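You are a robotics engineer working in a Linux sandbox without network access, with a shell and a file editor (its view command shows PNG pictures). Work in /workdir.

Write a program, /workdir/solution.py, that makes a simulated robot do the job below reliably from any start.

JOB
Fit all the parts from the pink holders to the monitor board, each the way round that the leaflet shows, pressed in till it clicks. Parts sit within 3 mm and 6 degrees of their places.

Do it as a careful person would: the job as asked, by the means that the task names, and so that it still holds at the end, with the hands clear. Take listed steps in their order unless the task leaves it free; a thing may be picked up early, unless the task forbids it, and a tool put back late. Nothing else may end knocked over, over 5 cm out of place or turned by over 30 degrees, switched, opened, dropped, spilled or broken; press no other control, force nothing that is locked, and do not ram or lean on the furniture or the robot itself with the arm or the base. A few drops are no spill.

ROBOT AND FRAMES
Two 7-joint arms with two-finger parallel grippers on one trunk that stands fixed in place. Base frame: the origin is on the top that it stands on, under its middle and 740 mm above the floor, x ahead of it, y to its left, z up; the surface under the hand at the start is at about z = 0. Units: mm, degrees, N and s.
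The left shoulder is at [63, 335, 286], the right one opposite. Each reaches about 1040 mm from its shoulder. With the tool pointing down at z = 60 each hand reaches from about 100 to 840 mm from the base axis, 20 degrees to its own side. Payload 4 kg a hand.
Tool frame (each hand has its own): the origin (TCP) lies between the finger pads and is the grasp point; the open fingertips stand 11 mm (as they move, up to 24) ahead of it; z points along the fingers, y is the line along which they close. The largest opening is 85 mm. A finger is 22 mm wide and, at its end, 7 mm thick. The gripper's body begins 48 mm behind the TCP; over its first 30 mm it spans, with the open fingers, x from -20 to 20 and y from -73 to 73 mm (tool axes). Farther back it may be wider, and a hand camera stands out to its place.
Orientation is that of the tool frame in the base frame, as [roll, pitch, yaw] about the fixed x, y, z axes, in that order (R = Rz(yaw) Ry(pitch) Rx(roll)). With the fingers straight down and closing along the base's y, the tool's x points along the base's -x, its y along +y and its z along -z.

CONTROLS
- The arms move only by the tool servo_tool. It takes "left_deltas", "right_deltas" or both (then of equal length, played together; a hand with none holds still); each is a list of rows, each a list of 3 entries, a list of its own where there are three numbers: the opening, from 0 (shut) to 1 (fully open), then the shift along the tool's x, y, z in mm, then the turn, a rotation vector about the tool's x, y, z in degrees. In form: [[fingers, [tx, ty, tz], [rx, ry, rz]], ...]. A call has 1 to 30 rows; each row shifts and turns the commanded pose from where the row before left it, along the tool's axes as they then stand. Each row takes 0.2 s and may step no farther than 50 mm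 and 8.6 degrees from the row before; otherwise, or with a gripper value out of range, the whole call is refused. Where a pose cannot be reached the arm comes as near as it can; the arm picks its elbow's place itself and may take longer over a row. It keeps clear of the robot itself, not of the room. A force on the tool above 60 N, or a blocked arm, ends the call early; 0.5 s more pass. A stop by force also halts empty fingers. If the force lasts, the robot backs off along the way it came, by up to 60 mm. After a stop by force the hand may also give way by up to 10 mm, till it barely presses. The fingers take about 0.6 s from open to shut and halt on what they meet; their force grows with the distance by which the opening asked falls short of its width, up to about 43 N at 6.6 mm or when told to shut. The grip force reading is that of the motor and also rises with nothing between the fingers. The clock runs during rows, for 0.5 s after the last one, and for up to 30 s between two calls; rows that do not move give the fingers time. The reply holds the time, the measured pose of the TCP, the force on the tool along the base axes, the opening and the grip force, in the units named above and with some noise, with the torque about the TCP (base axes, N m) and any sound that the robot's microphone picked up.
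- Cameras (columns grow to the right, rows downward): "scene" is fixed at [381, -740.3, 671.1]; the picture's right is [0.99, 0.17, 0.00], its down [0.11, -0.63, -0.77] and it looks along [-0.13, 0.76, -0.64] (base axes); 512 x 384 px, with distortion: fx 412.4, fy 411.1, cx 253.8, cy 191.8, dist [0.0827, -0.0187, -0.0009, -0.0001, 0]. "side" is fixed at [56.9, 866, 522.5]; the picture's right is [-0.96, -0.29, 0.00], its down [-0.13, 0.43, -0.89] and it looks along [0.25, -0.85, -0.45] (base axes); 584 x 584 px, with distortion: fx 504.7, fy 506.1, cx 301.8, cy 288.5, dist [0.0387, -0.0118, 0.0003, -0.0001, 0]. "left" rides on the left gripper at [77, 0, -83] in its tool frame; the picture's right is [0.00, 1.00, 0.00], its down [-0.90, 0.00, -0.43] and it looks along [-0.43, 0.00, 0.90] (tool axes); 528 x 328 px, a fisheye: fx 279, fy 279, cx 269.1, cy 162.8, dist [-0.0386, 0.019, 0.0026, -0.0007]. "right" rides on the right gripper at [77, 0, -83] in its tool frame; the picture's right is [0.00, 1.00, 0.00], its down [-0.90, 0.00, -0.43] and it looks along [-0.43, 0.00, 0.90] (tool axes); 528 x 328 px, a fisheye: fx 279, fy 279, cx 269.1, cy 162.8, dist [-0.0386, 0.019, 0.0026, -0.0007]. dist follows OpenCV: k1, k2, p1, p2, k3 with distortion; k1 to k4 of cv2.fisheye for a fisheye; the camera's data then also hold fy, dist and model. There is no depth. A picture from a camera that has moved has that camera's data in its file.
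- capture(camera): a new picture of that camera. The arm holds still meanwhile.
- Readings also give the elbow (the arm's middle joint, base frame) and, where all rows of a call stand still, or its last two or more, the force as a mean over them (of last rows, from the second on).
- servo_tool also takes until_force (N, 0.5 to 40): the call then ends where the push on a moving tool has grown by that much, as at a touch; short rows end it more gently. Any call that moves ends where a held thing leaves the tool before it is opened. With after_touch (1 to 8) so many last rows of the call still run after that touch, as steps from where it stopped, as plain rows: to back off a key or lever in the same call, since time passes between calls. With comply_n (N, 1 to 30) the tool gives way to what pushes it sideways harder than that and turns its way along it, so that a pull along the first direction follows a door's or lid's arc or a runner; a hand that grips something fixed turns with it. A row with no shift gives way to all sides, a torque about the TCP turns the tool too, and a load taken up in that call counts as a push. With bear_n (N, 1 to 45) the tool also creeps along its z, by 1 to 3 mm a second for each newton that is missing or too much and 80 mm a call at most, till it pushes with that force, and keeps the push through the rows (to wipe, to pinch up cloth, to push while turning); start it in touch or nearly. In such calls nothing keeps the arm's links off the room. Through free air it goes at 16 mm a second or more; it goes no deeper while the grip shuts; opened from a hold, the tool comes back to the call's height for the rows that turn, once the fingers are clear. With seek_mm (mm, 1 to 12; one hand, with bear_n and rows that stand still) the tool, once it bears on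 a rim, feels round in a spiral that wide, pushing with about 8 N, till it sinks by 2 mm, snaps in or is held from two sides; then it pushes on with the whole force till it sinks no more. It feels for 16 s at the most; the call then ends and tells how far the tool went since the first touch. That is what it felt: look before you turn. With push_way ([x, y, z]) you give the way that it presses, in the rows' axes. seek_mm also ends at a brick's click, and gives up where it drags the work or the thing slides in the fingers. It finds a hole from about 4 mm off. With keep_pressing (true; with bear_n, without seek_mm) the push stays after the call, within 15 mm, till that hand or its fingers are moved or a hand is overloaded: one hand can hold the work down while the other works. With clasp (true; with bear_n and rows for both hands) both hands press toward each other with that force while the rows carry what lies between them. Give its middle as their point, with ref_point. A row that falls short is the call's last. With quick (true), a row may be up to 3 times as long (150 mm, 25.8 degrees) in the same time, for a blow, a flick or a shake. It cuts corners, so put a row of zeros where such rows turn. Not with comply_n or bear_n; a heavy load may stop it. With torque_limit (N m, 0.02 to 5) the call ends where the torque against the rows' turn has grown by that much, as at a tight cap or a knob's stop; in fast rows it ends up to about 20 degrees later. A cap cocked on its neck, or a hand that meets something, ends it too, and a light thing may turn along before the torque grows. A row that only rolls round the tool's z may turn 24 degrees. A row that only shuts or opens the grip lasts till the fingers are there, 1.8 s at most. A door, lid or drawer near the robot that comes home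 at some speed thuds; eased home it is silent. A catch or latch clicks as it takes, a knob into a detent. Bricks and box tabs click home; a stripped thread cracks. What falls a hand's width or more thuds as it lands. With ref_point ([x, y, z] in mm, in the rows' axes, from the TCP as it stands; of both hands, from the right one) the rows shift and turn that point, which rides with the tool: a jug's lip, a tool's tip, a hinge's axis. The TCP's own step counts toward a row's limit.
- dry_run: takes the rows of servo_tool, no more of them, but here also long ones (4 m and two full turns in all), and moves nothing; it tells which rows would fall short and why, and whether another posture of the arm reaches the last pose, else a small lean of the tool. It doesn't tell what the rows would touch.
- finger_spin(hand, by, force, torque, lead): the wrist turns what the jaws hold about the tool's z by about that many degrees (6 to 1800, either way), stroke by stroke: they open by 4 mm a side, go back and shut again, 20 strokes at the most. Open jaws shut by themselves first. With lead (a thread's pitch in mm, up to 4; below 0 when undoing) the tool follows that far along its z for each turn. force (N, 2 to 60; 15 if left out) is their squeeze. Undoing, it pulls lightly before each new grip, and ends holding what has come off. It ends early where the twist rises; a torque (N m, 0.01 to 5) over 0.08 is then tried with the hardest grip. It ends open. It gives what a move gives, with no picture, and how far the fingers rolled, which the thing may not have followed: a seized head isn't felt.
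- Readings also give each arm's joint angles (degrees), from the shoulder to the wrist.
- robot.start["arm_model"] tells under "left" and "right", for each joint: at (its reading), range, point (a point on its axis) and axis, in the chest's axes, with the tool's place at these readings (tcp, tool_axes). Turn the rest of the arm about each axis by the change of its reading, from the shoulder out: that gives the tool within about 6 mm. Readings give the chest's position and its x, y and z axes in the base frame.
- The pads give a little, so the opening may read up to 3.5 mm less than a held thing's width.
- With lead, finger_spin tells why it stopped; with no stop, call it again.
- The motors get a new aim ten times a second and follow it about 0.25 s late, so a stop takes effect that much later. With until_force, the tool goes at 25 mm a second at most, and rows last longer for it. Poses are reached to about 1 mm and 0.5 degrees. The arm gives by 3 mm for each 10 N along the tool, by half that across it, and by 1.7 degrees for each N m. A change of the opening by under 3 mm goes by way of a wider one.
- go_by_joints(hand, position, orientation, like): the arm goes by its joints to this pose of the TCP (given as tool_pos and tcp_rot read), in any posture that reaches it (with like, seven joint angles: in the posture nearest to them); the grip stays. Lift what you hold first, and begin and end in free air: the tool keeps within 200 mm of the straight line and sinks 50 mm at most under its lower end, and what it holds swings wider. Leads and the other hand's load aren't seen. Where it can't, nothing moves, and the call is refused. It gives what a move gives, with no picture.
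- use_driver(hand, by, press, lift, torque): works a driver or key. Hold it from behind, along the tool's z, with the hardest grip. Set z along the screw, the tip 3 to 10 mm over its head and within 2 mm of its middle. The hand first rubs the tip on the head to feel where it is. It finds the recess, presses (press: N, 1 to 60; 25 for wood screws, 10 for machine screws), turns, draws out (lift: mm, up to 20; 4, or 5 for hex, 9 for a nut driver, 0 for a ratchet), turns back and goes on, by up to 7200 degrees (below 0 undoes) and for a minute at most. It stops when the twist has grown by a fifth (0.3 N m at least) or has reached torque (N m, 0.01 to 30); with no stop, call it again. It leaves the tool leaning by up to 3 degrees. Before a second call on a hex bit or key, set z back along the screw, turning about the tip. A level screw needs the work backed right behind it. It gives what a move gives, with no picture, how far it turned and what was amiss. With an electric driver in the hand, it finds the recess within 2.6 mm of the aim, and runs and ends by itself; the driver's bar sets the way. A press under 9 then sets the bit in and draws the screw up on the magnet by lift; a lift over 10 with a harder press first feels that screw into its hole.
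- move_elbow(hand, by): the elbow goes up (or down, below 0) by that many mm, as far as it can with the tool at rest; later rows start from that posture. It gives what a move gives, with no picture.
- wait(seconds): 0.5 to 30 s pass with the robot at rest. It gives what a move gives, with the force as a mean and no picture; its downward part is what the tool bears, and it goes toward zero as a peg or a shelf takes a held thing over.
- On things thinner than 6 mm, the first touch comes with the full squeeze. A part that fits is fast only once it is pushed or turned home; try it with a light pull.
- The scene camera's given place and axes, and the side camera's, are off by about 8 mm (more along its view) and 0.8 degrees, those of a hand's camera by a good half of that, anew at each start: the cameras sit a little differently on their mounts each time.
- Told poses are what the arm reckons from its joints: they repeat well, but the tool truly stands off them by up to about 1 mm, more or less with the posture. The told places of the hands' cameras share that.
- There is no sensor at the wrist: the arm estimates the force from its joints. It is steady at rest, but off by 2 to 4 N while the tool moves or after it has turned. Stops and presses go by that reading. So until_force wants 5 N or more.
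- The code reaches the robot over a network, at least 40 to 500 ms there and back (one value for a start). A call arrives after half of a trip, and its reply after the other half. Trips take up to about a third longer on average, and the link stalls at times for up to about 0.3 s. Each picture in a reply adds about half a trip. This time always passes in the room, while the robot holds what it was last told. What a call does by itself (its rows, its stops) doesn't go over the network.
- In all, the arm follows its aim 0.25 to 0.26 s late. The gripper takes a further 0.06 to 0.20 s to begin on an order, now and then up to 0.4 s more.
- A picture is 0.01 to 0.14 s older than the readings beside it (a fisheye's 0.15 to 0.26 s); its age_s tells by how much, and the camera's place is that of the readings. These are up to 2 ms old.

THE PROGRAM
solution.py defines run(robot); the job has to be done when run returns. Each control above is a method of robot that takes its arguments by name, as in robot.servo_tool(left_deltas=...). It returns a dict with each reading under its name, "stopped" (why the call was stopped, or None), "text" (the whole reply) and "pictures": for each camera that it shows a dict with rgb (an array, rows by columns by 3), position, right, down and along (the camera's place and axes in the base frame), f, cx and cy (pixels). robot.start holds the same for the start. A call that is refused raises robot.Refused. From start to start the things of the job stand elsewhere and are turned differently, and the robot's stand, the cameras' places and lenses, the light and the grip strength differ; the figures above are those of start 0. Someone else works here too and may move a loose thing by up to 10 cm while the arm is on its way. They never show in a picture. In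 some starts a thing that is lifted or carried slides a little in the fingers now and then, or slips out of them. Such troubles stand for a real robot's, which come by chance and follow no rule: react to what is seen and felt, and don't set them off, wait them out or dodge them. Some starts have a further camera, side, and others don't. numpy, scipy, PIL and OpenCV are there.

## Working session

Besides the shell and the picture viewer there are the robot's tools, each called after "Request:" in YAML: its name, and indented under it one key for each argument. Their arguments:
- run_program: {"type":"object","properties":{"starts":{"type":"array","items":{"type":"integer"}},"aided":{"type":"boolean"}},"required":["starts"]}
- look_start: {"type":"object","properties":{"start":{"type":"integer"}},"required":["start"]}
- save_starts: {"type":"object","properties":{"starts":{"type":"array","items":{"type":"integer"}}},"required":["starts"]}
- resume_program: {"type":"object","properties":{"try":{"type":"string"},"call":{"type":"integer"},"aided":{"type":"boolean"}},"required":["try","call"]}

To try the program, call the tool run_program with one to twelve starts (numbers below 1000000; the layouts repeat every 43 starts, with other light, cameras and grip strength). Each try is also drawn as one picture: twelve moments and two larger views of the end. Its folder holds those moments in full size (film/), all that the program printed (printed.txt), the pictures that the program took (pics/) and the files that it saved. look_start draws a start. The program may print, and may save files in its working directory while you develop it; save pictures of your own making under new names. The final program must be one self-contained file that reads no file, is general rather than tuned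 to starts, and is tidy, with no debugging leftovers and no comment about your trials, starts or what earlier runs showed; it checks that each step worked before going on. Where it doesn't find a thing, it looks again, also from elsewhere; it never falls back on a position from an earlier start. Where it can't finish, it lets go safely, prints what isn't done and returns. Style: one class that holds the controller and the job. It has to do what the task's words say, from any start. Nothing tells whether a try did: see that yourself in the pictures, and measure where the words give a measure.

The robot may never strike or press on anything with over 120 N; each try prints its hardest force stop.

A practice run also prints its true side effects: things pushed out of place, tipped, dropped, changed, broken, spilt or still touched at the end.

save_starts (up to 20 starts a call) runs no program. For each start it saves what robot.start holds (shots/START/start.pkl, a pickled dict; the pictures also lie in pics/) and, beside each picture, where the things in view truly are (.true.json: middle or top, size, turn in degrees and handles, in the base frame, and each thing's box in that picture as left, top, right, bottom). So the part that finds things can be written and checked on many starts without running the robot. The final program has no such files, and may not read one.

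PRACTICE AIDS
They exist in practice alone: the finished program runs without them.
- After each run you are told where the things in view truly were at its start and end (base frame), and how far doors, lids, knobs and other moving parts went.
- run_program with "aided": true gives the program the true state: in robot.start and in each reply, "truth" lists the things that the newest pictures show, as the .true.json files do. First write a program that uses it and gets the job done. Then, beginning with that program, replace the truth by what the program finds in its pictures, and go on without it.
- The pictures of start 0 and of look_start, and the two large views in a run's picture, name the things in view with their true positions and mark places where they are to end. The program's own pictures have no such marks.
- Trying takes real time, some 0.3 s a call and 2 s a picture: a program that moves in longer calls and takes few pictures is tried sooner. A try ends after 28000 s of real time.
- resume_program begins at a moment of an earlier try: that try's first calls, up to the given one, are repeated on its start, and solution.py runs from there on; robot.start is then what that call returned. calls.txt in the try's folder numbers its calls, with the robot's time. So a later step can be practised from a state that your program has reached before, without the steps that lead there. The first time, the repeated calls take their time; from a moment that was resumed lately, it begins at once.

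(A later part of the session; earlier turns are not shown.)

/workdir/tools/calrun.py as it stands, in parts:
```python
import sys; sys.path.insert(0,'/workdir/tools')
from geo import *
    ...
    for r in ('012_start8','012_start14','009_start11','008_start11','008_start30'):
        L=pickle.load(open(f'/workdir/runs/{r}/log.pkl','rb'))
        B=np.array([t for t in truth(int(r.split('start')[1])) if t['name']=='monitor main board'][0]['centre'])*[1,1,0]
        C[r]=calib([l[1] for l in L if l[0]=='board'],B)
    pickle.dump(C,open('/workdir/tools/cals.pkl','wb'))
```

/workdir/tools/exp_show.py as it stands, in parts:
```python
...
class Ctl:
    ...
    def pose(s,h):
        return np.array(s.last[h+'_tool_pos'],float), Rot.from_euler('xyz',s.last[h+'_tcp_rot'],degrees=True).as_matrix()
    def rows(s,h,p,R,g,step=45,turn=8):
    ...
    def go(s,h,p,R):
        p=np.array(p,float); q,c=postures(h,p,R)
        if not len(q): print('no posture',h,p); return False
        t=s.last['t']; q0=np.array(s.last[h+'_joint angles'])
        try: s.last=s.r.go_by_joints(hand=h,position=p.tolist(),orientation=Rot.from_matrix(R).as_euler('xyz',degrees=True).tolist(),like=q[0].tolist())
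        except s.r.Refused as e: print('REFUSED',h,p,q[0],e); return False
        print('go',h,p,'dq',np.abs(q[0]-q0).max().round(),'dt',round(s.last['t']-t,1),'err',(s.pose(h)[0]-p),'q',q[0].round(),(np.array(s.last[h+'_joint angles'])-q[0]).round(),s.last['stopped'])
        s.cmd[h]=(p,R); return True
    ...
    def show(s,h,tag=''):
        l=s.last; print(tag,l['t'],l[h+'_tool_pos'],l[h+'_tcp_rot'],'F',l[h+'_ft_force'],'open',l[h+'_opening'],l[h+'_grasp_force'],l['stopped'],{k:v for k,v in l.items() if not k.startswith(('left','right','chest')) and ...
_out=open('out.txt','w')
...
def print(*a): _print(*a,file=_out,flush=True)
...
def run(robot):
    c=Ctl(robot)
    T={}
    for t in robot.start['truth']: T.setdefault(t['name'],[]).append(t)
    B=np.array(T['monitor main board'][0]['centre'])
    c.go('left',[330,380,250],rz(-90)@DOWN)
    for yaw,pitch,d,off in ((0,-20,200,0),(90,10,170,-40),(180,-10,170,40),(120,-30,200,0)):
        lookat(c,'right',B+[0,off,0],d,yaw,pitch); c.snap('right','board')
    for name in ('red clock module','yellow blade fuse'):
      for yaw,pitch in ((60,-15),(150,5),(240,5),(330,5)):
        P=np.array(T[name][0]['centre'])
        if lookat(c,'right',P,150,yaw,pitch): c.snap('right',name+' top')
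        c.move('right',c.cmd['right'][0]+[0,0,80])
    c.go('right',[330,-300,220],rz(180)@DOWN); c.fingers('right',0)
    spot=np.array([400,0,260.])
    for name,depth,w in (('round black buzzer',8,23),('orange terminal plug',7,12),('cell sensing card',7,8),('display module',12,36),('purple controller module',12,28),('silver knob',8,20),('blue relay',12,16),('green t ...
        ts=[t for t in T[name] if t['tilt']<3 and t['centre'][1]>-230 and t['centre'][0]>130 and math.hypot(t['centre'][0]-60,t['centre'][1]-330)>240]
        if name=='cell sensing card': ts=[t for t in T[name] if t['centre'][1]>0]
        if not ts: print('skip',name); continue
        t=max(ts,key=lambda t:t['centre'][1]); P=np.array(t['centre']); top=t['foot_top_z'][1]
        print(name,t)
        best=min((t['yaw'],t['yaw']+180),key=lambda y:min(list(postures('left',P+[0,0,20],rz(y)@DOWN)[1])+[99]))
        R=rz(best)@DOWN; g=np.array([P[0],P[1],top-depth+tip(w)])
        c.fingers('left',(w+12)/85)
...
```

View /workdir/view/m.png

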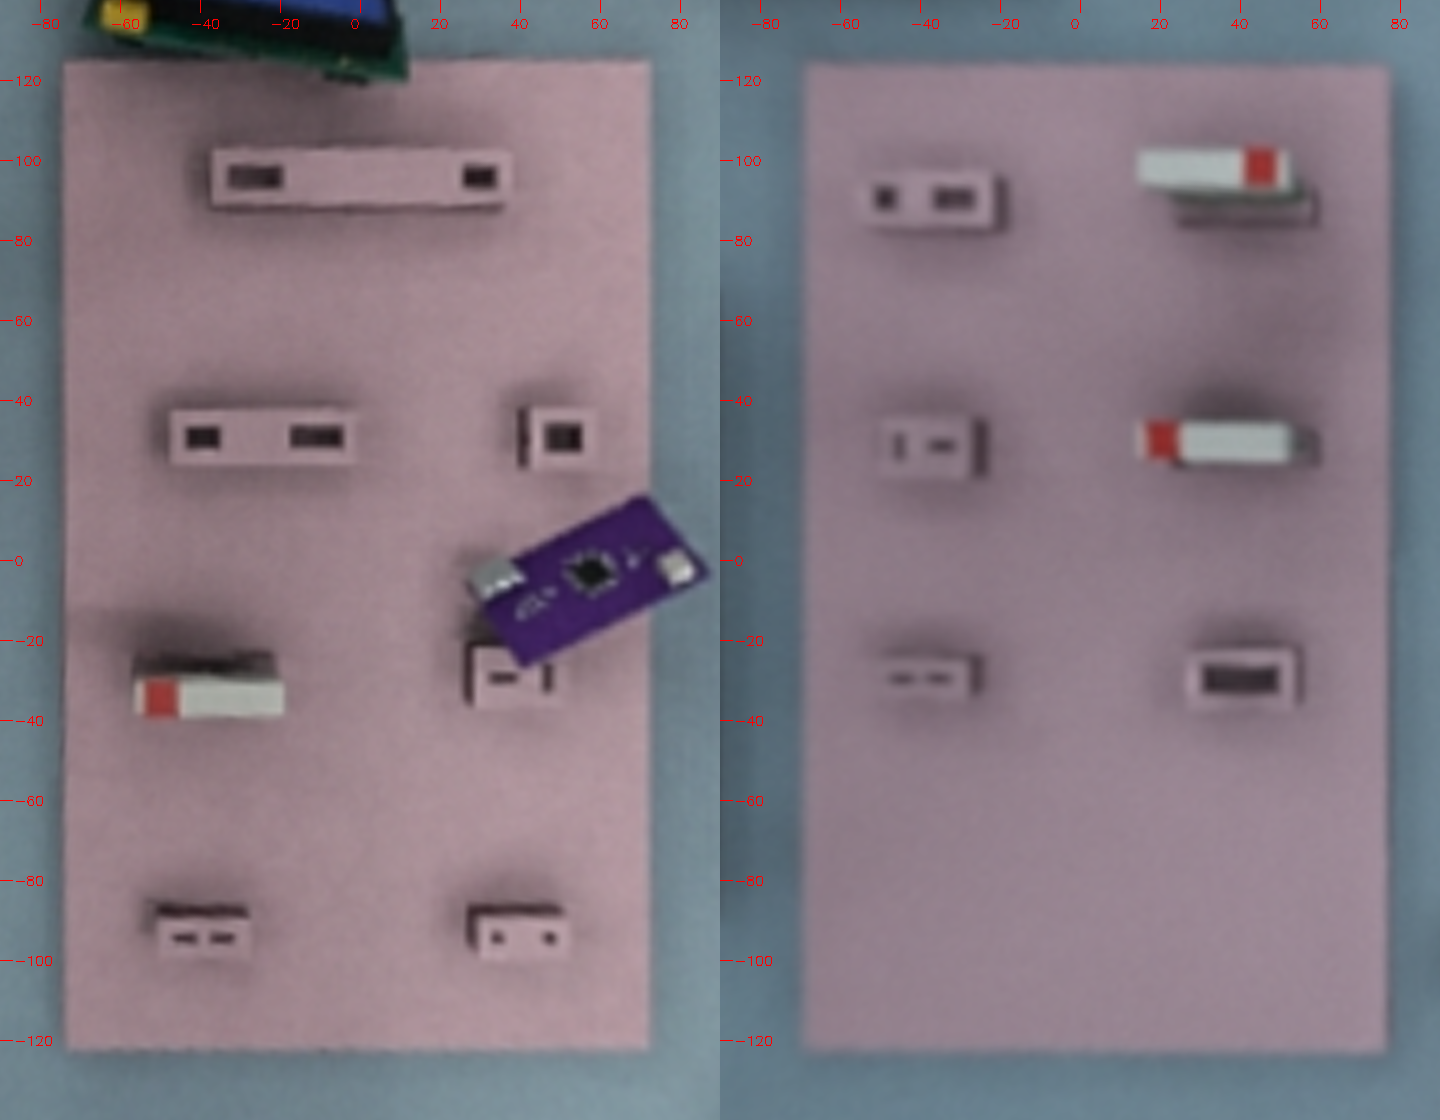

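```bash
cd /workdir; cat > src/a_models.py <<'E'
"""Fits the fourteen parts to the monitor board, in the leaflet's order and the way round it shows.

The hand cameras are calibrated on the board's sockets. Each part is found by its colours, its pose is
fitted with a solid model, and one grip is planned that suits both where it lies and where it goes.
Lengths are in mm and angles in degrees; a pose is a 4 x 4 matrix.
"""
import itertools
import math
from functools import lru_cache
from types import SimpleNamespace

import cv2
import numpy as np
from scipy import ndimage
from scipy.spatial.transform import Rotation

# Material: colour in full light, darkest shade as a share of it, gloss.
MATERIALS = {
    'table': ((140, 172, 190), 0.4, 0),
    'pink': ((208, 170, 184), 0.3, 0),
    'board': ((35, 70, 45), 0.3, 18),
    'grey': ((150, 155, 162), 0.15, 0),
    'white': ((215, 218, 210), 0.5, 10),
    'silver': ((215, 222, 230), 0.3, 40),
    'black': ((40, 40, 43), 0.15, 12),
    'red': ((205, 35, 32), 0.35, 20),
    'yellow': ((235, 195, 20), 0.4, 15),
    'orange': ((228, 112, 42), 0.35, 12),
    'green': ((55, 165, 68), 0.35, 12),
    'teal': ((12, 88, 66), 0.3, 15),
    'blue': ((30, 72, 200), 0.35, 15),
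    'purple': ((88, 36, 140), 0.35, 15),
    'copper': ((235, 140, 80), 0.3, 25),
    'gold': ((215, 190, 95), 0.4, 25),
}
NAMES = list(MATERIALS)


def box(material, x, y, width, depth, bottom, top):
    return material, (x - width / 2, y - depth / 2, bottom), (x + width / 2, y + depth / 2, top), False


def disc(material, x, y, radius, bottom, top):
    return material, (x - radius, y - radius, bottom), (x + radius, y + radius, top), True


def headers(*pins):
    """The black pin blocks under a module, each given by its middle and its length."""
    return [solid for x, length in pins
            for solid in (box('black', x, 0, length, 5, 0, 6.5), box('black', x, 0, length + 3, 8, 6.5, 9))]


def fuse(colour):
    return [box(colour, 0, 0, 19, 4, 6.5, 17), box(colour, 0, 0, 19, 5.2, 17, 19),
            box('silver', -4.7, 0, 5.2, 1, 0, 6.5), box('silver', 4.7, 0, 5.2, 1, 0, 6.5)]


def plug(colour, poles):
    places = (np.arange(poles) - (poles - 1) / 2) * 5
    return ([box(colour, 0, 0, poles * 5 + 3, 12.4, 6.5, 22.7), box(colour, 0, 0, poles * 5 - 1.5, 6.4, 0, 6.5)]
            + [disc('silver', x, 0, 1.8, 22.7, 22.9) for x in places]
            + [box('black', x, -6.25, 3, 0.1, 9.5, 12.5) for x in places])


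# A part's origin lies between the tips of its pins; seated, its axes are the board's.
SHAPES = {
    'card': [box('white', 0, 0, 34, 8, 27, 37), box('board', 0, 0, 32, 1.6, 6.5, 27),
             box('red', -11.5, 0, 8, 7.6, 37, 37.2), box('gold', -6, 0, 15, 1.4, 0, 6.5),
             box('gold', 10.5, 0, 7, 1.4, 0, 6.5)],
    'display': [box('teal', 0, 0, 80, 36, 9, 10.6), box('black', 0, -1, 71, 25, 10.6, 18.8),
                box('blue', 0, -1, 64, 15, 18.8, 19), box('yellow', 30, 14.8, 10, 5, 10.6, 15.5),
                *headers((-26.5, 13), (29, 8))],
    'controller': [box('purple', 0, 0, 52, 28, 9, 10.6), box('silver', -20, 8.5, 11, 8, 10.6, 17.6),
                   box('black', 0, 0, 8, 8, 10.6, 12), box('white', 20, -9, 5, 5, 10.6, 14),
                   *headers((-12.5, 13), (15, 8))],
    'knob': [disc('silver', 0, 0, 10, 0, 17), disc('black', 0, 0, 3.2, -0.1, 0)],
    'buzzer': [disc('black', 0, 0, 11.5, 6.5, 20.8), disc('white', 0, 0, 5.5, 20.8, 20.9),
               disc('black', 0, 0, 1.6, 20.9, 21),
               box('silver', -6.5, 0, 1.8, 1.8, 0, 6.5), box('silver', 6.5, 0, 1.8, 1.8, 0, 6.5)],
    'clock': [box('red', 0, 0, 34, 38, 9, 10.6), disc('black', 0, 7, 11, 10.6, 13.6),
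              disc('silver', 0, 7, 10, 13.6, 16.8), box('black', 0, -11, 10, 7, 10.6, 12.4),
              *headers((-7, 10), (10, 5))],
    'relay': [box('blue', 0, 0, 23, 15.6, 6.5, 33), box('white', -8, 0, 4.5, 13.6, 33, 33.1),
              box('copper', -6, 0, 1.2, 6.3, 0, 6.5), box('copper', 5, 0, 6.3, 1.2, 0, 6.5)],
    'red fuse': fuse('red'),
    'yellow fuse': fuse('yellow'),
    'orange plug': plug('orange', 2),
    'green plug': plug('green', 4),
    'board': [box('grey', 0, 0, 244, 164, 0, 4), box('board', 0, 0, 230, 150, 14, 15.6),
              box('silver', 6, 44, 14, 14, 15.6, 24.4), disc('silver', 6, 44, 3, 24.4, 37)]
    + [box(*socket, 15.6, 24.4) for socket in (
        ('grey', -60.3, 44, 71, 10), ('grey', 46, 44, 21.1, 8), ('grey', 89.2, 42, 29.7, 10),
        ('grey', -72.25, -4, 43, 10), ('grey', 4.25, 6, 32.4, 6.5), ('grey', 4.25, -22, 32.4, 6.5),
        ('grey', 4.25, -50, 32.4, 6.5), ('grey', 54.7, 0, 19.6, 11.1), ('grey', 54.7, -42, 19.6, 11.1),
        ('red', 93, 0, 21, 7.45), ('yellow', 93, -42, 21, 7.45), ('green', -88, -50, 23.7, 11.4),
        ('orange', -48, -50, 13.6, 11.4))],
    'wide holder': [box('pink', 0, 0, 152, 256, 0, 5)] + [box('pink', *socket, 5, 15) for socket in (
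        (0, 95, 75, 14), (-24, 30, 46, 14), (50, 30, 17, 15), (-40, -30, 36, 10), (40, -30, 23, 15),
        (-38, -94, 24, 11), (40, -94, 24, 11))],
    'short holder': [box('pink', 0, 0, 152, 256, 0, 5)] + [box('pink', *socket, 5, 15) for socket in (
        (-40, 90, 33, 14), (40, 90, 36, 10), (-40, 28, 23, 15), (40, 28, 36, 10), (-40, -30, 24, 11),
        (40, -30, 27, 15))],
}
E
cat > src/b_geometry.py <<'E'


# ---------------------------------------------------------------- geometry

def pose(shift=(0, 0, 0), turn=(0, 0, 0)):
    matrix = np.eye(4)
    matrix[:3, :3] = Rotation.from_rotvec(turn, degrees=True).as_matrix()
    matrix[:3, 3] = shift
    return matrix


def yawed(angle, shift=(0, 0, 0)):
    return pose(shift, (0, 0, angle))


def apply(matrix, points):
    """Moves points by one pose or by a stack of poses."""
    moved = np.asarray(points) @ np.swapaxes(matrix[..., :3, :3], -1, -2)
    return moved + (matrix[..., None, :3, 3] if np.ndim(points) > 1 else matrix[..., :3, 3])


def inverse(matrix):
    return np.linalg.inv(matrix)


def unit(vectors):
    return vectors / (np.linalg.norm(vectors, axis=-1, keepdims=True) + 1e-12)


def rotation_of(matrix):
    return Rotation.from_matrix(matrix[:3, :3]).as_rotvec(degrees=True)


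def angle_between(first, second):
    return float(np.linalg.norm(rotation_of(inverse(first) @ second)))


def sphere(count):
    """Directions spread evenly over the sphere."""
    index = np.arange(count)
    z = 1 - (2 * index + 1) / count
    return np.c_[np.sqrt(1 - z * z) * np.cos(2.39996 * index), np.sqrt(1 - z * z) * np.sin(2.39996 * index), z]


def spaced(low, high, step, least=1):
    count = max(least, round((high - low) / step))
    return low + (np.arange(count) + 0.5) * (high - low) / count


def body(solids):
    materials, low, high, rounded = zip(*solids)
    low, high = np.array(low, float), np.array(high, float)
    return SimpleNamespace(material=np.array([NAMES.index(name) for name in materials]), low=low, high=high,
                           rounded=np.array(rounded), centre=(low.min(0) + high.max(0)) / 2,
                           size=high.max(0) - low.min(0))


@lru_cache(None)
def model(kind):
    return body(SHAPES[kind])


def cast(shape, origin, rays):
    """Distance along each ray to the shape (inf where it misses) and the face met: 3 * solid + axis."""
    rays = np.where(np.abs(rays) < 1e-7, 1e-7, rays).astype(np.float32)
    origin = np.broadcast_to(origin, rays.shape).astype(np.float32)
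    best, face = np.full(len(rays), np.inf, np.float32), np.full(len(rays), -1)
    for index, (low, high, rounded) in enumerate(zip(shape.low, shape.high, shape.rounded)):
        first, second = (np.float32(low) - origin).T / rays.T, (np.float32(high) - origin).T / rays.T
        near, far = np.minimum(first, second), np.maximum(first, second)
        if rounded:
            offset = origin[:, :2] - np.float32(low + high)[:2] / 2
            flat = (rays[:, :2] ** 2).sum(1)
            middle = -(offset * rays[:, :2]).sum(1) / flat
            inside = ((high[0] - low[0]) / 2) ** 2 - ((offset + middle[:, None] * rays[:, :2]) ** 2).sum(1)
            half = np.where(inside > 0, np.sqrt(np.abs(inside) / flat), -1)
            near[:2], far[:2] = middle - half, middle + half
        entry, leave = near.max(0), far.min(0)
        hit = (entry < leave) & (leave > 0) & (entry < best)
        best[hit], face[hit] = entry[hit], 3 * index + near[:, hit].argmax(0)
    return best, face


def skin(shape, step):
    """Points on the outer surface of a shape, with their normals, areas and materials."""
    rows = []
    for low, high, rounded, material in zip(shape.low, shape.high, shape.rounded, shape.material):
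        middle, size = (low + high) / 2, high - low
        for axis, end in itertools.product((2,) if rounded else range(3), (0, 1)):
            spans = [spaced(low[k], high[k], step, 1 + (size[k] > 2)) if k != axis else [(low, high)[end][k]]
                     for k in range(3)]
            points = list(itertools.product(*spans))
            area = size.prod() / size[axis] / len(points)
            rows += [(*point, *np.eye(3)[axis] * (2 * end - 1), area, material) for point in points
                     if not rounded or math.dist(point[:2], middle[:2]) < size[0] / 2]
        if rounded:
            places = list(itertools.product(spaced(0, 2 * np.pi, 2 * step / size[0], 6), spaced(low[2], high[2], step)))
            for angle, z in places:
                normal = np.array([math.cos(angle), math.sin(angle), 0])
                rows.append((*(middle + normal * size[0] / 2)[:2], z, *normal,
                             np.pi * size[0] * size[2] / len(places), material))
    rows = np.array(rows, np.float32)
    outside = cast(shape, rows[:, :3] + 0.02 * rows[:, 3:6], rows[:, 3:6])[0] > 0.25
    rows = rows[outside & (rows[:, 6] > 0.05 * step ** 2)]
    return SimpleNamespace(points=rows[:, :3], normals=rows[:, 3:6], area=rows[:, 6], material=rows[:, 7].astype(int))


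def outline(shape, eye, step):
    """Points on the edges of a shape seen from the eye, hidden ones included, with their directions."""
    rows = []
    for low, high, rounded in zip(shape.low, shape.high, shape.rounded):
        middle, size = (low + high) / 2, high - low
        if rounded:
            facing = math.atan2(*(eye - middle)[1::-1])
            grazing = math.acos(min(1, size[0] / 2 / math.dist(eye[:2], middle[:2])))
            places = [(angle, z, False) for angle in spaced(0, 2 * np.pi, 2 * step / size[0], 6)
                      for z in (low[2], high[2])]
            places += [(facing + side, z, True) for side in (grazing, -grazing) for z in spaced(low[2], high[2], step)]
            for angle, z, upright in places:
                c, s = math.cos(angle), math.sin(angle)
                rows.append((middle[0] + c * size[0] / 2, middle[1] + s * size[0] / 2, z,
                             *((0, 0, 1) if upright else (-s, c, 0))))
            continue
        for axis in np.flatnonzero(size > 2.5):
            spans = [spaced(low[k] + 0.8, high[k] - 0.8, step) if k == axis else (low[k], high[k]) for k in range(3)]
            rows += [(*point, *np.eye(3)[axis]) for point in itertools.product(*spans)]
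    rows = np.array(rows)
    return rows[:, :3], rows[:, 3:]
E
cat > src/c_hand.py <<'E'


# ---------------------------------------------------------------- arms and hands

SIDES = {'left': 1, 'right': -1}
LINKS = 420.8, 314.4, 309.5
JOINT_SIGNS = {'left': np.array([-1, 1, 1, 1, 1, 1, 1]), 'right': np.array([1, 1, -1, 1, -1, 1, -1])}
JOINT_LIMITS = np.array([[-175, 175], [-126, 126], [-175, 175], [2, 145], [-175, 175], [-117, 117], [-175, 175]])
FULL_OPENING = 85
CAMERA = np.array([77, 0, -83])
DOWN = pose(turn=(0, 180, 0))


def shoulder(hand):
    return np.array([60, 332 * SIDES[hand], 285.7])


def tip(opening):
    """How far the fingertips stand ahead of the TCP."""
    return math.sqrt(57.5 ** 2 - (opening / 2 - 5.7) ** 2) - 33


def finger_solids(opening):
    half, end = opening / 2, tip(opening)
    return [box('black', 0, side * (half + inner + thick / 2), width, thick, end - back, end - front)
            for side in (-1, 1) for inner, thick, width, back, front in (
                (0, 7.5, 22, 38, 0), (7.5, 6.5, 15, 38, 5), (0, 30, 36, 58, 36), (-3, 74 - half, 40, 100, 54))]
E
cat > src/d_vision.py <<'E'


# ---------------------------------------------------------------- pictures

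def project(view, points):
    local = (points - view.pose[:3, 3]) @ view.pose[:3, :3]
    radius = np.hypot(local[..., 0], local[..., 1]) + 1e-9
    angle = np.arctan2(radius, local[..., 2])
    bent = angle * np.polyval([*view.dist[::-1], 1], angle * angle)
    return local[..., :2] * (bent / radius)[..., None] * view.focal + view.centre


def rays_of(view, pixels):
    offset = (pixels - view.centre) / view.focal
    bent = np.linalg.norm(offset, axis=-1, keepdims=True) + 1e-9
    angle = bent
    for _ in range(4):
        angle = bent / np.polyval([*view.dist[::-1], 1], angle * angle)
    return np.concatenate([offset / bent * np.sin(angle), np.cos(angle)], -1) @ view.pose[:3, :3].T


def sample(image, pixels, order=cv2.INTER_LINEAR):
    """The image's values at a 2D array of pixel positions; zero outside."""
    return cv2.remap(image, pixels.astype(np.float32), None, order)


def hidden(view, rays, distance, things):
    """Which rays meet the camera's own fingers or one of the (shape, pose) things before that distance."""
    blocked = np.zeros(len(rays), bool)
    for shape, place in [view.fingers, *things]:
        blocked |= cast(shape, apply(inverse(place), view.pose[:3, 3]), rays @ place[:3, :3])[0] < distance
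    return blocked


def colour_bins(rgb):
    """Square-root coding, so that dark colours get finer bins."""
    level = (np.sqrt(np.clip(rgb, 0, 320) / 321) * 40).astype(int)
    return (level[..., 0] * 40 + level[..., 1]) * 40 + level[..., 2]


def colour_density(colours):
    counts = np.bincount(colour_bins(colours).ravel(), minlength=40 ** 3).reshape(40, 40, 40)
    return ndimage.gaussian_filter(counts.astype(np.float32) / counts.sum(), 0.7).ravel()


@lru_cache(None)
def material_density(name):
    colour, darkest, gloss = MATERIALS[name]
    random, count = np.random.default_rng(0), 60000
    lit = np.array(colour) * random.uniform(darkest, 1.25, (count, 1)) * random.normal(1, 0.02 + gloss / 800, (count, 3))
    return colour_density(lit + random.exponential(1, (count, 1)) * gloss + random.normal(0, 2, (count, 3)))


def belief(own, other):
    """From -1 (surely the other density's colour) to 1 (surely its own)."""
    return (own - other) / (own + other + 2e-5)


def table_colour(rgb):
    """The colour of the lit table in a picture, or None where too little of it shows."""
    pixels = rgb[::3, ::3].reshape(-1, 3).astype(float) + 1
    red, blue = pixels[:, 0] / pixels[:, 1], pixels[:, 2] / pixels[:, 1]
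    pixels = pixels[(red > 0.62) & (red < 0.92) & (blue > 1.02) & (blue < 1.3) & (pixels[:, 1] > 55)]
    if len(pixels) < 500:
        return None
    return np.median(pixels / pixels[:, 1:2], 0) * np.percentile(pixels[:, 1], 70)


# ---------------------------------------------------------------- fitting a model's edges

def find_edges(view, shape, place, reach, things=(), step=1.5):
    """Looks across each visible edge of the placed shape, up to reach pixels, for the edge in the picture.

    Gives the edges' points, their offsets in pixels, the offsets' change per mm of shift, and their strengths.
    """
    eye = view.pose[:3, 3]
    local_eye = apply(inverse(place), eye)
    points, along = outline(shape, local_eye, step)
    points, along = apply(place, points), along @ place[:3, :3].T
    pixels = project(view, points)
    tangent = project(view, points + 0.1 * along) - pixels
    across = unit(tangent[:, ::-1] * [1, -1])
    distance = np.linalg.norm(points - eye, axis=1)
    rays = rays_of(view, pixels[:, None] + np.array([-2.2, -0.4, 0.4, 2.2])[:, None] * across[:, None]).reshape(-1, 3)
    face = cast(shape, local_eye, rays @ place[:3, :3])[1].reshape(-1, 4)
    material = np.where(face < 0, -1, shape.material[face // 3])
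    keep = cast(shape, local_eye, unit(points - eye) @ place[:3, :3])[0] > distance - 0.08
    crease = (face[:, 1] % 3 != face[:, 2] % 3) & (face[:, 0] == face[:, 1]) & (face[:, 2] == face[:, 3])
    keep &= (material[:, 1] != material[:, 2]) | crease
    keep &= ~hidden(view, rays, np.repeat(distance, 4) - 2, things).reshape(-1, 4).any(1)
    keep &= np.linalg.norm(tangent, axis=1) * distance > 0.03 * view.focal[0]
    keep &= (pixels > 6).all(1) & (pixels < np.array(view.rgb.shape[1::-1]) - 7).all(1)
    points, pixels, across, material = points[keep], pixels[keep], across[keep], material[keep]
    if not len(points):
        return points, np.zeros(0), points, np.zeros(0)
    steps = np.arange(-reach - 0.75, reach + 0.76, 0.25)
    profile = sample(view.smooth, pixels[:, None] + steps[:, None] * across[:, None], cv2.INTER_CUBIC)
    change = profile[:, 4:] - profile[:, :-4]
    strength = np.linalg.norm(change, axis=2)
    colours = np.sqrt([colour for colour, _, _ in MATERIALS.values()])
    expected = unit(colours[material[:, 2]] - colours[material[:, 1]])
    known = (material[:, 1:3] >= 0).all(1) & (material[:, 1] != material[:, 2])
    known &= (material[:, 1:3] != NAMES.index('silver')).all(1)
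    strength *= np.where(known[:, None], np.clip((unit(change) * expected[:, None]).sum(2) + 0.5, 0.1, 1), 1)
    steps, rows = steps[2:-2], np.arange(len(points))
    peaks = (strength[:, 1:-1] >= strength[:, :-2]) & (strength[:, 1:-1] >= strength[:, 2:])
    best = 1 + (strength[:, 1:-1] * peaks * (1 - 0.5 * (steps[1:-1] / reach) ** 2)).argmax(1)
    before, peak, after = (strength[rows, best + k] for k in (-1, 0, 1))
    offset = steps[best] + 0.125 * np.clip((before - after) / (before - 2 * peak + after - 1e-9), -1, 1)
    slope = np.stack([((project(view, points + 0.1 * axis) - pixels) * across).sum(1) * 10 for axis in np.eye(3)], 1)
    return points, offset, slope, np.clip(peak * peaks[rows, best - 1] / 0.7 - 0.2, 0, 1)


def robust_solve(matrix, wanted, weight, scale, spread, so_far):
    """Least squares that shrugs off rows beyond the scale; so_far + result is held near zero by the spread."""
    result, prior = np.zeros(len(spread)), 1 / np.asarray(spread, float) ** 2
    for _ in range(8):
        weighted = matrix.T * weight / (1 + ((matrix @ result - wanted) / scale) ** 2)
        result = np.linalg.solve(weighted @ matrix + np.diag(prior), weighted @ wanted - prior * so_far)
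    return result


def twist_rows(points, slope, pivot):
    """How the offsets change with a shift and with a turn about the pivot."""
    return np.c_[slope, np.radians(np.cross(points - pivot, slope))]


def twisted(place, twist, pivot):
    return pose(pivot + twist[:3], twist[3:6]) @ pose(-pivot) @ place


def fit_edges(views, shape, place, spread=(5, 5, 5, 10, 10, 10), reaches=(2.5, 2, 1.5), things=(), step=1.5):
    """Refines a pose, and tells what share of the model's edges then lies on edges of the pictures.

    The spread says how far the pose may shift along and turn about the base axes. With several views each
    may be a little out of place, as the arm's true pose depends on its posture.
    """
    spread = np.r_[spread, np.full(3 * len(views), 0.25 if len(views) > 1 else 1e-3)]
    total, share = np.zeros(len(spread)), 0.0
    for reach in reaches:
        pivot, rows, wanted, weight = apply(place, shape.centre), [], [], []
        for index, view in enumerate(views):
            own = slice(6 + 3 * index, 9 + 3 * index)
            points, offset, slope, strength = find_edges(view, shape, pose(total[own]) @ place, reach, things, step)
            rows.append(np.c_[twist_rows(points, slope, pivot), np.zeros((len(points), 3 * len(views)))])
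            rows[-1][:, own] = slope
            wanted.append(offset)
            weight.append(strength)
        rows, wanted, weight = np.vstack(rows), np.concatenate(wanted), np.concatenate(weight)
        change = robust_solve(rows, wanted, weight, reach / 3, spread, total)
        total += change
        place = twisted(place, change, pivot)
        share = (weight * np.exp(-((rows @ change - wanted) / 0.7) ** 2)).sum() / (len(weight) + 10)
    return place, share


# ---------------------------------------------------------------- searching for a part's pose

@lru_cache(None)
def surface(kind, step):
    """A part's surface points, and from which of 300 directions no other bit of the part hides each."""
    shape = model(kind)
    result = skin(shape, step * math.sqrt(np.sort(shape.size)[1:].prod()) / 20)
    result.directions = sphere(300).astype(np.float32)
    rays = result.directions[:, None] + np.zeros_like(result.normals)
    rays += result.normals * np.maximum(0, 0.1 - (rays * result.normals).sum(2, keepdims=True))
    origins = (result.points + 0.05 * result.normals + np.zeros_like(rays)).reshape(-1, 3)
    result.shown = np.isinf(cast(shape, origins, rays.reshape(-1, 3))[0]).reshape(300, -1) * result.area
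    return result


def make_patch(view, kind, place, margin, things=()):
    """A square cut from a view, looking straight at a place: for each material, the belief that it shows there."""
    shape, eye = model(kind), view.pose[:3, 3]
    along = unit(place - eye)
    right = unit(np.cross(view.pose[:3, 1], along))
    axes = np.array([right, np.cross(along, right), along])
    radius = (np.linalg.norm(shape.size) / 2 + margin) / math.dist(place, eye) * view.focal[0]
    half = int(radius) + 8
    u, v = np.meshgrid(*[np.arange(-half, half + 1)] * 2)
    rays = unit(np.dstack([u, v, np.full(u.shape, view.focal[0])]) @ axes)
    pixels = project(view, eye + rays)
    rgb = sample(view.rgb, pixels, cv2.INTER_CUBIC)
    usable = sample(np.ones(view.rgb.shape[:2], np.float32), pixels) > 0.99
    usable &= ~hidden(view, rays.reshape(-1, 3), math.dist(place, eye) - 3, things).reshape(u.shape)
    ring = rgb[usable & (np.hypot(u, v) > radius - margin / 2)]
    ring = np.vstack([ring, [MATERIALS['table'][0]]])
    bins = colour_bins(rgb)
    background = colour_density(ring * np.linspace(0.45, 1.1, 12)[:, None, None])[bins]
    own = {index: material_density(NAMES[index])[bins] for index in set(shape.material)}
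    layers = np.zeros((len(NAMES), *u.shape), np.float32)
    for index, density in own.items():
        rival = np.maximum(background, 0.3 * sum(other for key, other in own.items() if key != index))
        layers[index] = np.where(usable, belief(density, rival) - 0.15, 0)
    lens = np.array([[view.focal[0], 0, half], [0, view.focal[0], half], [0, 0, 1]])
    return SimpleNamespace(eye=eye, lens=lens @ np.c_[axes, -axes @ eye], layers=layers, rays=rays)


def colour_scores(patches, kind, places, step):
    """For each pose, the area in mm^2 over which the model's colours agree with the patches, less that where not."""
    points = surface(kind, step)
    corners = np.c_[points.points, np.ones(len(points.points))].T.astype(np.float32)
    score, area = np.zeros(len(places)), np.zeros(len(places))
    for patch in patches:
        size = patch.layers.shape[1]
        toward = unit(np.einsum('ni,nij->nj', patch.eye - apply(places, model(kind).centre), places[:, :3, :3]))
        toward = toward.astype(np.float32)
        weight = np.maximum(0, toward @ points.normals.T) * points.shown[(toward @ points.directions.T).argmax(1)]
        u, v, depth = np.swapaxes((patch.lens @ places).astype(np.float32), 0, 1) @ corners
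        v = np.clip(v / depth, 0, size - 1) + (points.material * size).astype(np.float32)
        values = cv2.remap(patch.layers.reshape(-1, size), u / depth, v, cv2.INTER_LINEAR)
        score += (weight * values).sum(1)
        area += weight.sum(1)
    return score / len(patches), area / len(patches)


def climb(score, places, pivot, spread, rounds, count=40):
    """Improves each pose by random trials that narrow round the best of them."""
    random = np.random.default_rng(0)
    for width in np.geomspace(1, 0.2, rounds):
        twists = random.normal(size=(len(places) * count, 6)) * spread * width
        twists[::count] = 0
        trials = np.repeat(places, count, 0)
        centres = apply(trials, pivot)
        trials[:, :3, :3] = Rotation.from_rotvec(twists[:, 3:], degrees=True).as_matrix() @ trials[:, :3, :3]
        trials[:, :3, 3] = centres + twists[:, :3] - trials[:, :3, :3] @ pivot
        scores = score(trials).reshape(-1, count)
        places = trials[np.arange(len(places)) * count + scores.argmax(1)]
    return places, scores.max(1)


@lru_cache(None)
def all_turns():
    turns = np.tile(np.eye(4), (130 * 20, 1, 1))
    angles = [(math.atan2(y, x), math.acos(z), spin) for x, y, z in sphere(130) for spin in spaced(0, 2 * np.pi, np.pi / 10)]
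    turns[:, :3, :3] = Rotation.from_euler('ZYZ', angles).as_matrix()
    return turns


def colour_centre(patches, kind):
    """The point that lies behind most of the part's colours in all the patches."""
    radius = np.sort(model(kind).size)[1:].mean() / 2
    matrix, wanted = np.zeros((3, 3)), np.zeros(3)
    for patch in patches:
        size = patch.layers.shape[1]
        distance = abs(patch.eye[2] / patch.rays[size // 2, size // 2, 2])
        blurred = cv2.GaussianBlur(np.maximum(patch.layers.max(0), 0), (0, 0), 0.7 * radius / distance * 279)
        ray = patch.rays.reshape(-1, 3)[blurred.argmax()]
        across = np.eye(3) - np.outer(ray, ray)
        matrix, wanted = matrix + across, wanted + across @ patch.eye
    return np.linalg.solve(matrix + np.diag([0, 0, 0.1]), wanted + [0, 0, 1.2])


def search_pose(views, kind, near, things=()):
    """The pose of a loose part that lies near a place, whichever way up, and a quality from 0 to 1."""
    shape = model(kind)
    near = colour_centre([make_patch(view, kind, near, 14, things) for view in views], kind)
    patches = [make_patch(view, kind, near, 10, things) for view in views]
    places = all_turns().copy()
    places[:, :3, 3] = near - places[:, :3, :3] @ shape.centre

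    def coarse(trials):
        return colour_scores(patches, kind, trials, 3.2)[0]

    shifts = np.array(list(itertools.product((-5, -2.5, 0, 2.5, 5), repeat=3)))
    scores = coarse(places)
    probes = np.array([pose(shift) @ place for place in places[np.argsort(-scores)[:8]] for shift in shifts])
    places[:, :3, 3] += shifts[coarse(probes).argmax() % len(shifts)]
    places = places[np.argsort(-coarse(places))[:48]]
    places, scores = climb(coarse, places, shape.centre, (1.5, 1.5, 1.5, 7, 7, 7), 5, 30)
    chosen = []
    for place in places[np.argsort(-scores)]:
        if len(chosen) < 6 and all(angle_between(place, other) > 30 for other in chosen):
            chosen.append(place)

    def fine(trials):
        return colour_scores(patches, kind, trials, 1.2)[0]

    places, scores = climb(fine, np.array(chosen), shape.centre, (0.7, 0.7, 0.7, 4, 4, 4), 8)
    results = []
    for place in places[np.argsort(-scores)[:3]]:
        place, share = fit_edges(views, shape, place, things=things)
        score, area = colour_scores(patches, kind, place[None], 1.2)
        results.append((score[0] / area[0], share, score[0], place))
    return results
E
cat > tools/dev.py <<'E'
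import sys,glob,pickle,time; sys.path.insert(0,'/workdir/tools')
exec(''.join(open(f).read() for f in sorted(glob.glob('/workdir/src/[a-d]_*.py'))))
np.set_printoptions(precision=2,suppress=True,linewidth=170)
CALS=pickle.load(open('/workdir/tools/cals.pkl','rb'))
KIND={'cell sensing card':'card','display module':'display','purple controller module':'controller','silver knob':'knob','round black buzzer':'buzzer','red clock module':'clock','blue relay':'relay','red blade fuse':'red fuse','yellow blade fuse':'yellow fuse','orange terminal plug':'orange plug','green terminal plug':'green plug'}
def toolpose(l,h):
    T=np.eye(4); T[:3,:3]=Rotation.from_euler('xyz',l[h+'_tcp_rot'],degrees=True).as_matrix(); T[:3,3]=l[h+'_tool_pos']; return T
def mkview(pic,l,cal,h=None,tc=None):
    T=np.eye(4); u,_,vt=np.linalg.svd(np.array([pic['right'],pic['down'],pic['along']]).T); T[:3,:3]=u@vt; T[:3,3]=pic['position']
    if h is None: h=min(SIDES,key=lambda h:np.linalg.norm(apply(toolpose(l,h),CAMERA)-T[:3,3]))
    t=table_colour(pic['rgb'])
    if t is None: t=tc
    rgb=pic['rgb'].astype(np.float32)*np.float32(np.array(MATERIALS['table'][0])/t)
    return SimpleNamespace(pose=T@pose(cal[:3],np.degrees(cal[3:])),rgb=rgb,smooth=np.sqrt(cv2.GaussianBlur(rgb,(0,0),0.5)+8),focal=np.array([pic['f'],pic['fy']]),centre=np.array([pic['cx'],pic['cy']]),dist=pic['dist'],fingers=(body(finger_solids(l[h+'_opening'])),toolpose(l,h)),table=t,hand=h)
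def overlay(view,shape,place,size=320,half=None,text='',things=(),gain=1.0):
    eye=view.pose[:3,3]; X=apply(place,shape.centre); half=half or np.linalg.norm(shape.size)/2+4
    z=unit(X-eye); x=unit(np.cross(view.pose[:3,1],z)); y=np.cross(z,x); g=(np.arange(size)+.5)/size*2*half-half
    P=X+g[None,:,None]*x+g[:,None,None]*y
    im=np.clip(sample(view.rgb,project(view,P),cv2.INTER_CUBIC)*gain,0,255).astype(np.uint8)
    le=apply(inverse(place),eye); pts,_=outline(shape,le,half/22); W=apply(place,pts); d=np.linalg.norm(W-eye,axis=1); r=unit(W-eye)
    ok=(cast(shape,le,r@place[:3,:3])[0]>d-.08)&~hidden(view,r,d-2,things)
    Q=eye+r*(np.linalg.norm(X-eye)/(r@z))[:,None]-X
    for q in Q[ok]:
        u,v=int((q@x+half)/2/half*size),int((q@y+half)/2/half*size)
        if 0<=u<size-1 and 0<=v<size-1: im[v:v+2,u:u+2]=(255,0,255)
    cv2.putText(im,text,(3,13),0,.42,(255,255,0),1)
    return im
def sheet(ims,cols,f='/workdir/view/m.png'):
    ims=list(ims)
    while len(ims)%cols: ims.append(ims[0]*0)
    cv2.imwrite(f,np.vstack([np.hstack(ims[i:i+cols]) for i in range(0,len(ims),cols)])[:,:,::-1])
def cases(runs):
    for r in runs:
        s=int(r.split('start')[1]); L=pickle.load(open(f'/workdir/runs/{r}/log.pkl','rb'))
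        E=[e for e in L if e[0].startswith('close')]
        for i in range(0,len(E),3):
            t=E[i][2]['target']
            if t['name'] not in KIND: continue
            h='left' if t['centre'][1]>30 else 'right'
            now=[u for u in E[i+2][2]['truth'] if u['name']==t['name'] and np.linalg.norm(np.array(u['centre'])-t['centre'])<20]
            if not now: continue
            yield s,KIND[t['name']],now[0],[mkview(e[1],e[2],CALS[s,h],h) for e in E[i:i+3]]
def describe(kind,T):
    return apply(T,model(kind).centre),math.degrees(math.atan2(T[1,0],T[0,0])),math.degrees(math.acos(np.clip(T[2,2],-1,1)))
E
cat > tools/t_pose.py <<'E'
from dev import *
runs=sys.argv[1].split(','); only=sys.argv[2].split(',') if len(sys.argv)>2 else None
ims=[]; rng=np.random.default_rng(1)
for s,kind,t,views in cases(runs):
    if only and kind not in only: continue
    t0=time.time()
    res=search_pose(views,kind,np.r_[np.array(t['centre'][:2])+rng.normal(0,4,2),12])
    res.sort(key=lambda r:-r[2]); T=res[0][3]; c,yaw,tilt=describe(kind,T)
    print(s,f'{kind:12s}',(c-t['centre']).round(1),'yaw %4.0f tilt %3.0f/%d'%((yaw-t['yaw']+180)%360-180,tilt,t['tilt']),' | '.join('%.2f %.2f %.0f'%r[:3] for r in res),'%.1fs'%(time.time()-t0))
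    ims+=[overlay(v,model(kind),T,210,text=f'{s} {kind}') for v in views]
sheet(ims,9)
E
cd tools && python3 t_pose.py 014_start5,014_start26
```

```text
5 buzzer       [ 1.5 -2.8 -1.6] yaw -135 tilt   2/0 0.08 0.61 40 | 0.07 0.61 40 | 0.07 0.61 39 0.6s
5 card         [ 1.8 -2.7 -1. ] yaw   -1 tilt   2/0 0.31 0.57 154 | 0.03 0.34 14 | 0.02 0.31 11 0.4s
5 red fuse     [ 2.1 -1.9 -1.3] yaw  179 tilt  85/88 0.57 0.55 176 | 0.56 0.66 173 | 0.56 0.66 172 0.3s
5 controller   [ 1.  -1.8 -0.8] yaw    1 tilt  39/38 0.43 0.63 418 | 0.37 0.51 356 | 0.36 0.53 344 0.6s
5 display      [ 2.3 -1.8 -1.7] yaw   -0 tilt  46/46 0.40 0.53 692 | 0.31 0.50 520 | 0.29 0.57 491 0.7s
5 relay        [-1.1  1.2 -2.2] yaw   -1 tilt   1/0 0.52 0.53 360 | 0.49 0.42 337 | 0.39 0.29 260 0.4s
5 knob         [ 5.   1.5 -6.1] yaw  -69 tilt 108/0 -0.23 0.18 -90 | -0.27 0.18 -101 | -0.30 0.16 -115 0.4s
5 card         [ 0.5 -0.3 -1.6] yaw   -1 tilt   2/0 0.23 0.53 147 | -0.02 0.27 -13 | -0.04 0.28 -23 0.2s
5 card         [ 0.7 -0.5 -1.7] yaw   -0 tilt   2/0 0.29 0.50 181 | 0.19 0.35 115 | -0.00 0.44 -2 0.2s
26 display      [ 0.2 -1.1 -1.1] yaw    0 tilt   2/0 0.24 0.57 618 | 0.23 0.58 600 | 0.12 0.48 296 0.4s
26 relay        [ 0.6  1.5 -0.9] yaw    0 tilt   1/0 0.58 0.62 377 | 0.30 0.36 210 | 0.28 0.32 198 0.2s
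26 buzzer       [ 0.2  1.  -0. ] yaw  171 tilt 163/165 0.40 0.49 205 | 0.39 0.48 199 | 0.38 0.48 192 0.2s
26 relay        [ 1.   0.3 -1.2] yaw    0 tilt   1/0 0.59 0.65 379 | 0.43 0.51 269 | 0.43 0.52 265 0.2s
26 card         [ 1.1  0.8 -1.2] yaw    1 tilt   3/0 0.25 0.48 128 | 0.25 0.56 127 | -0.03 0.31 -13 0.2s
26 card         [ 1.2  0.3 -1.3] yaw   -1 tilt   3/0 0.19 0.51 120 | 0.05 0.33 32 | -0.11 0.40 -74 0.2s
26 orange plug  [0.4 0.3 5.3] yaw  -87 tilt 177/0 0.31 0.52 92 | 0.31 0.49 89 | 0.29 0.48 86 0.6s
```

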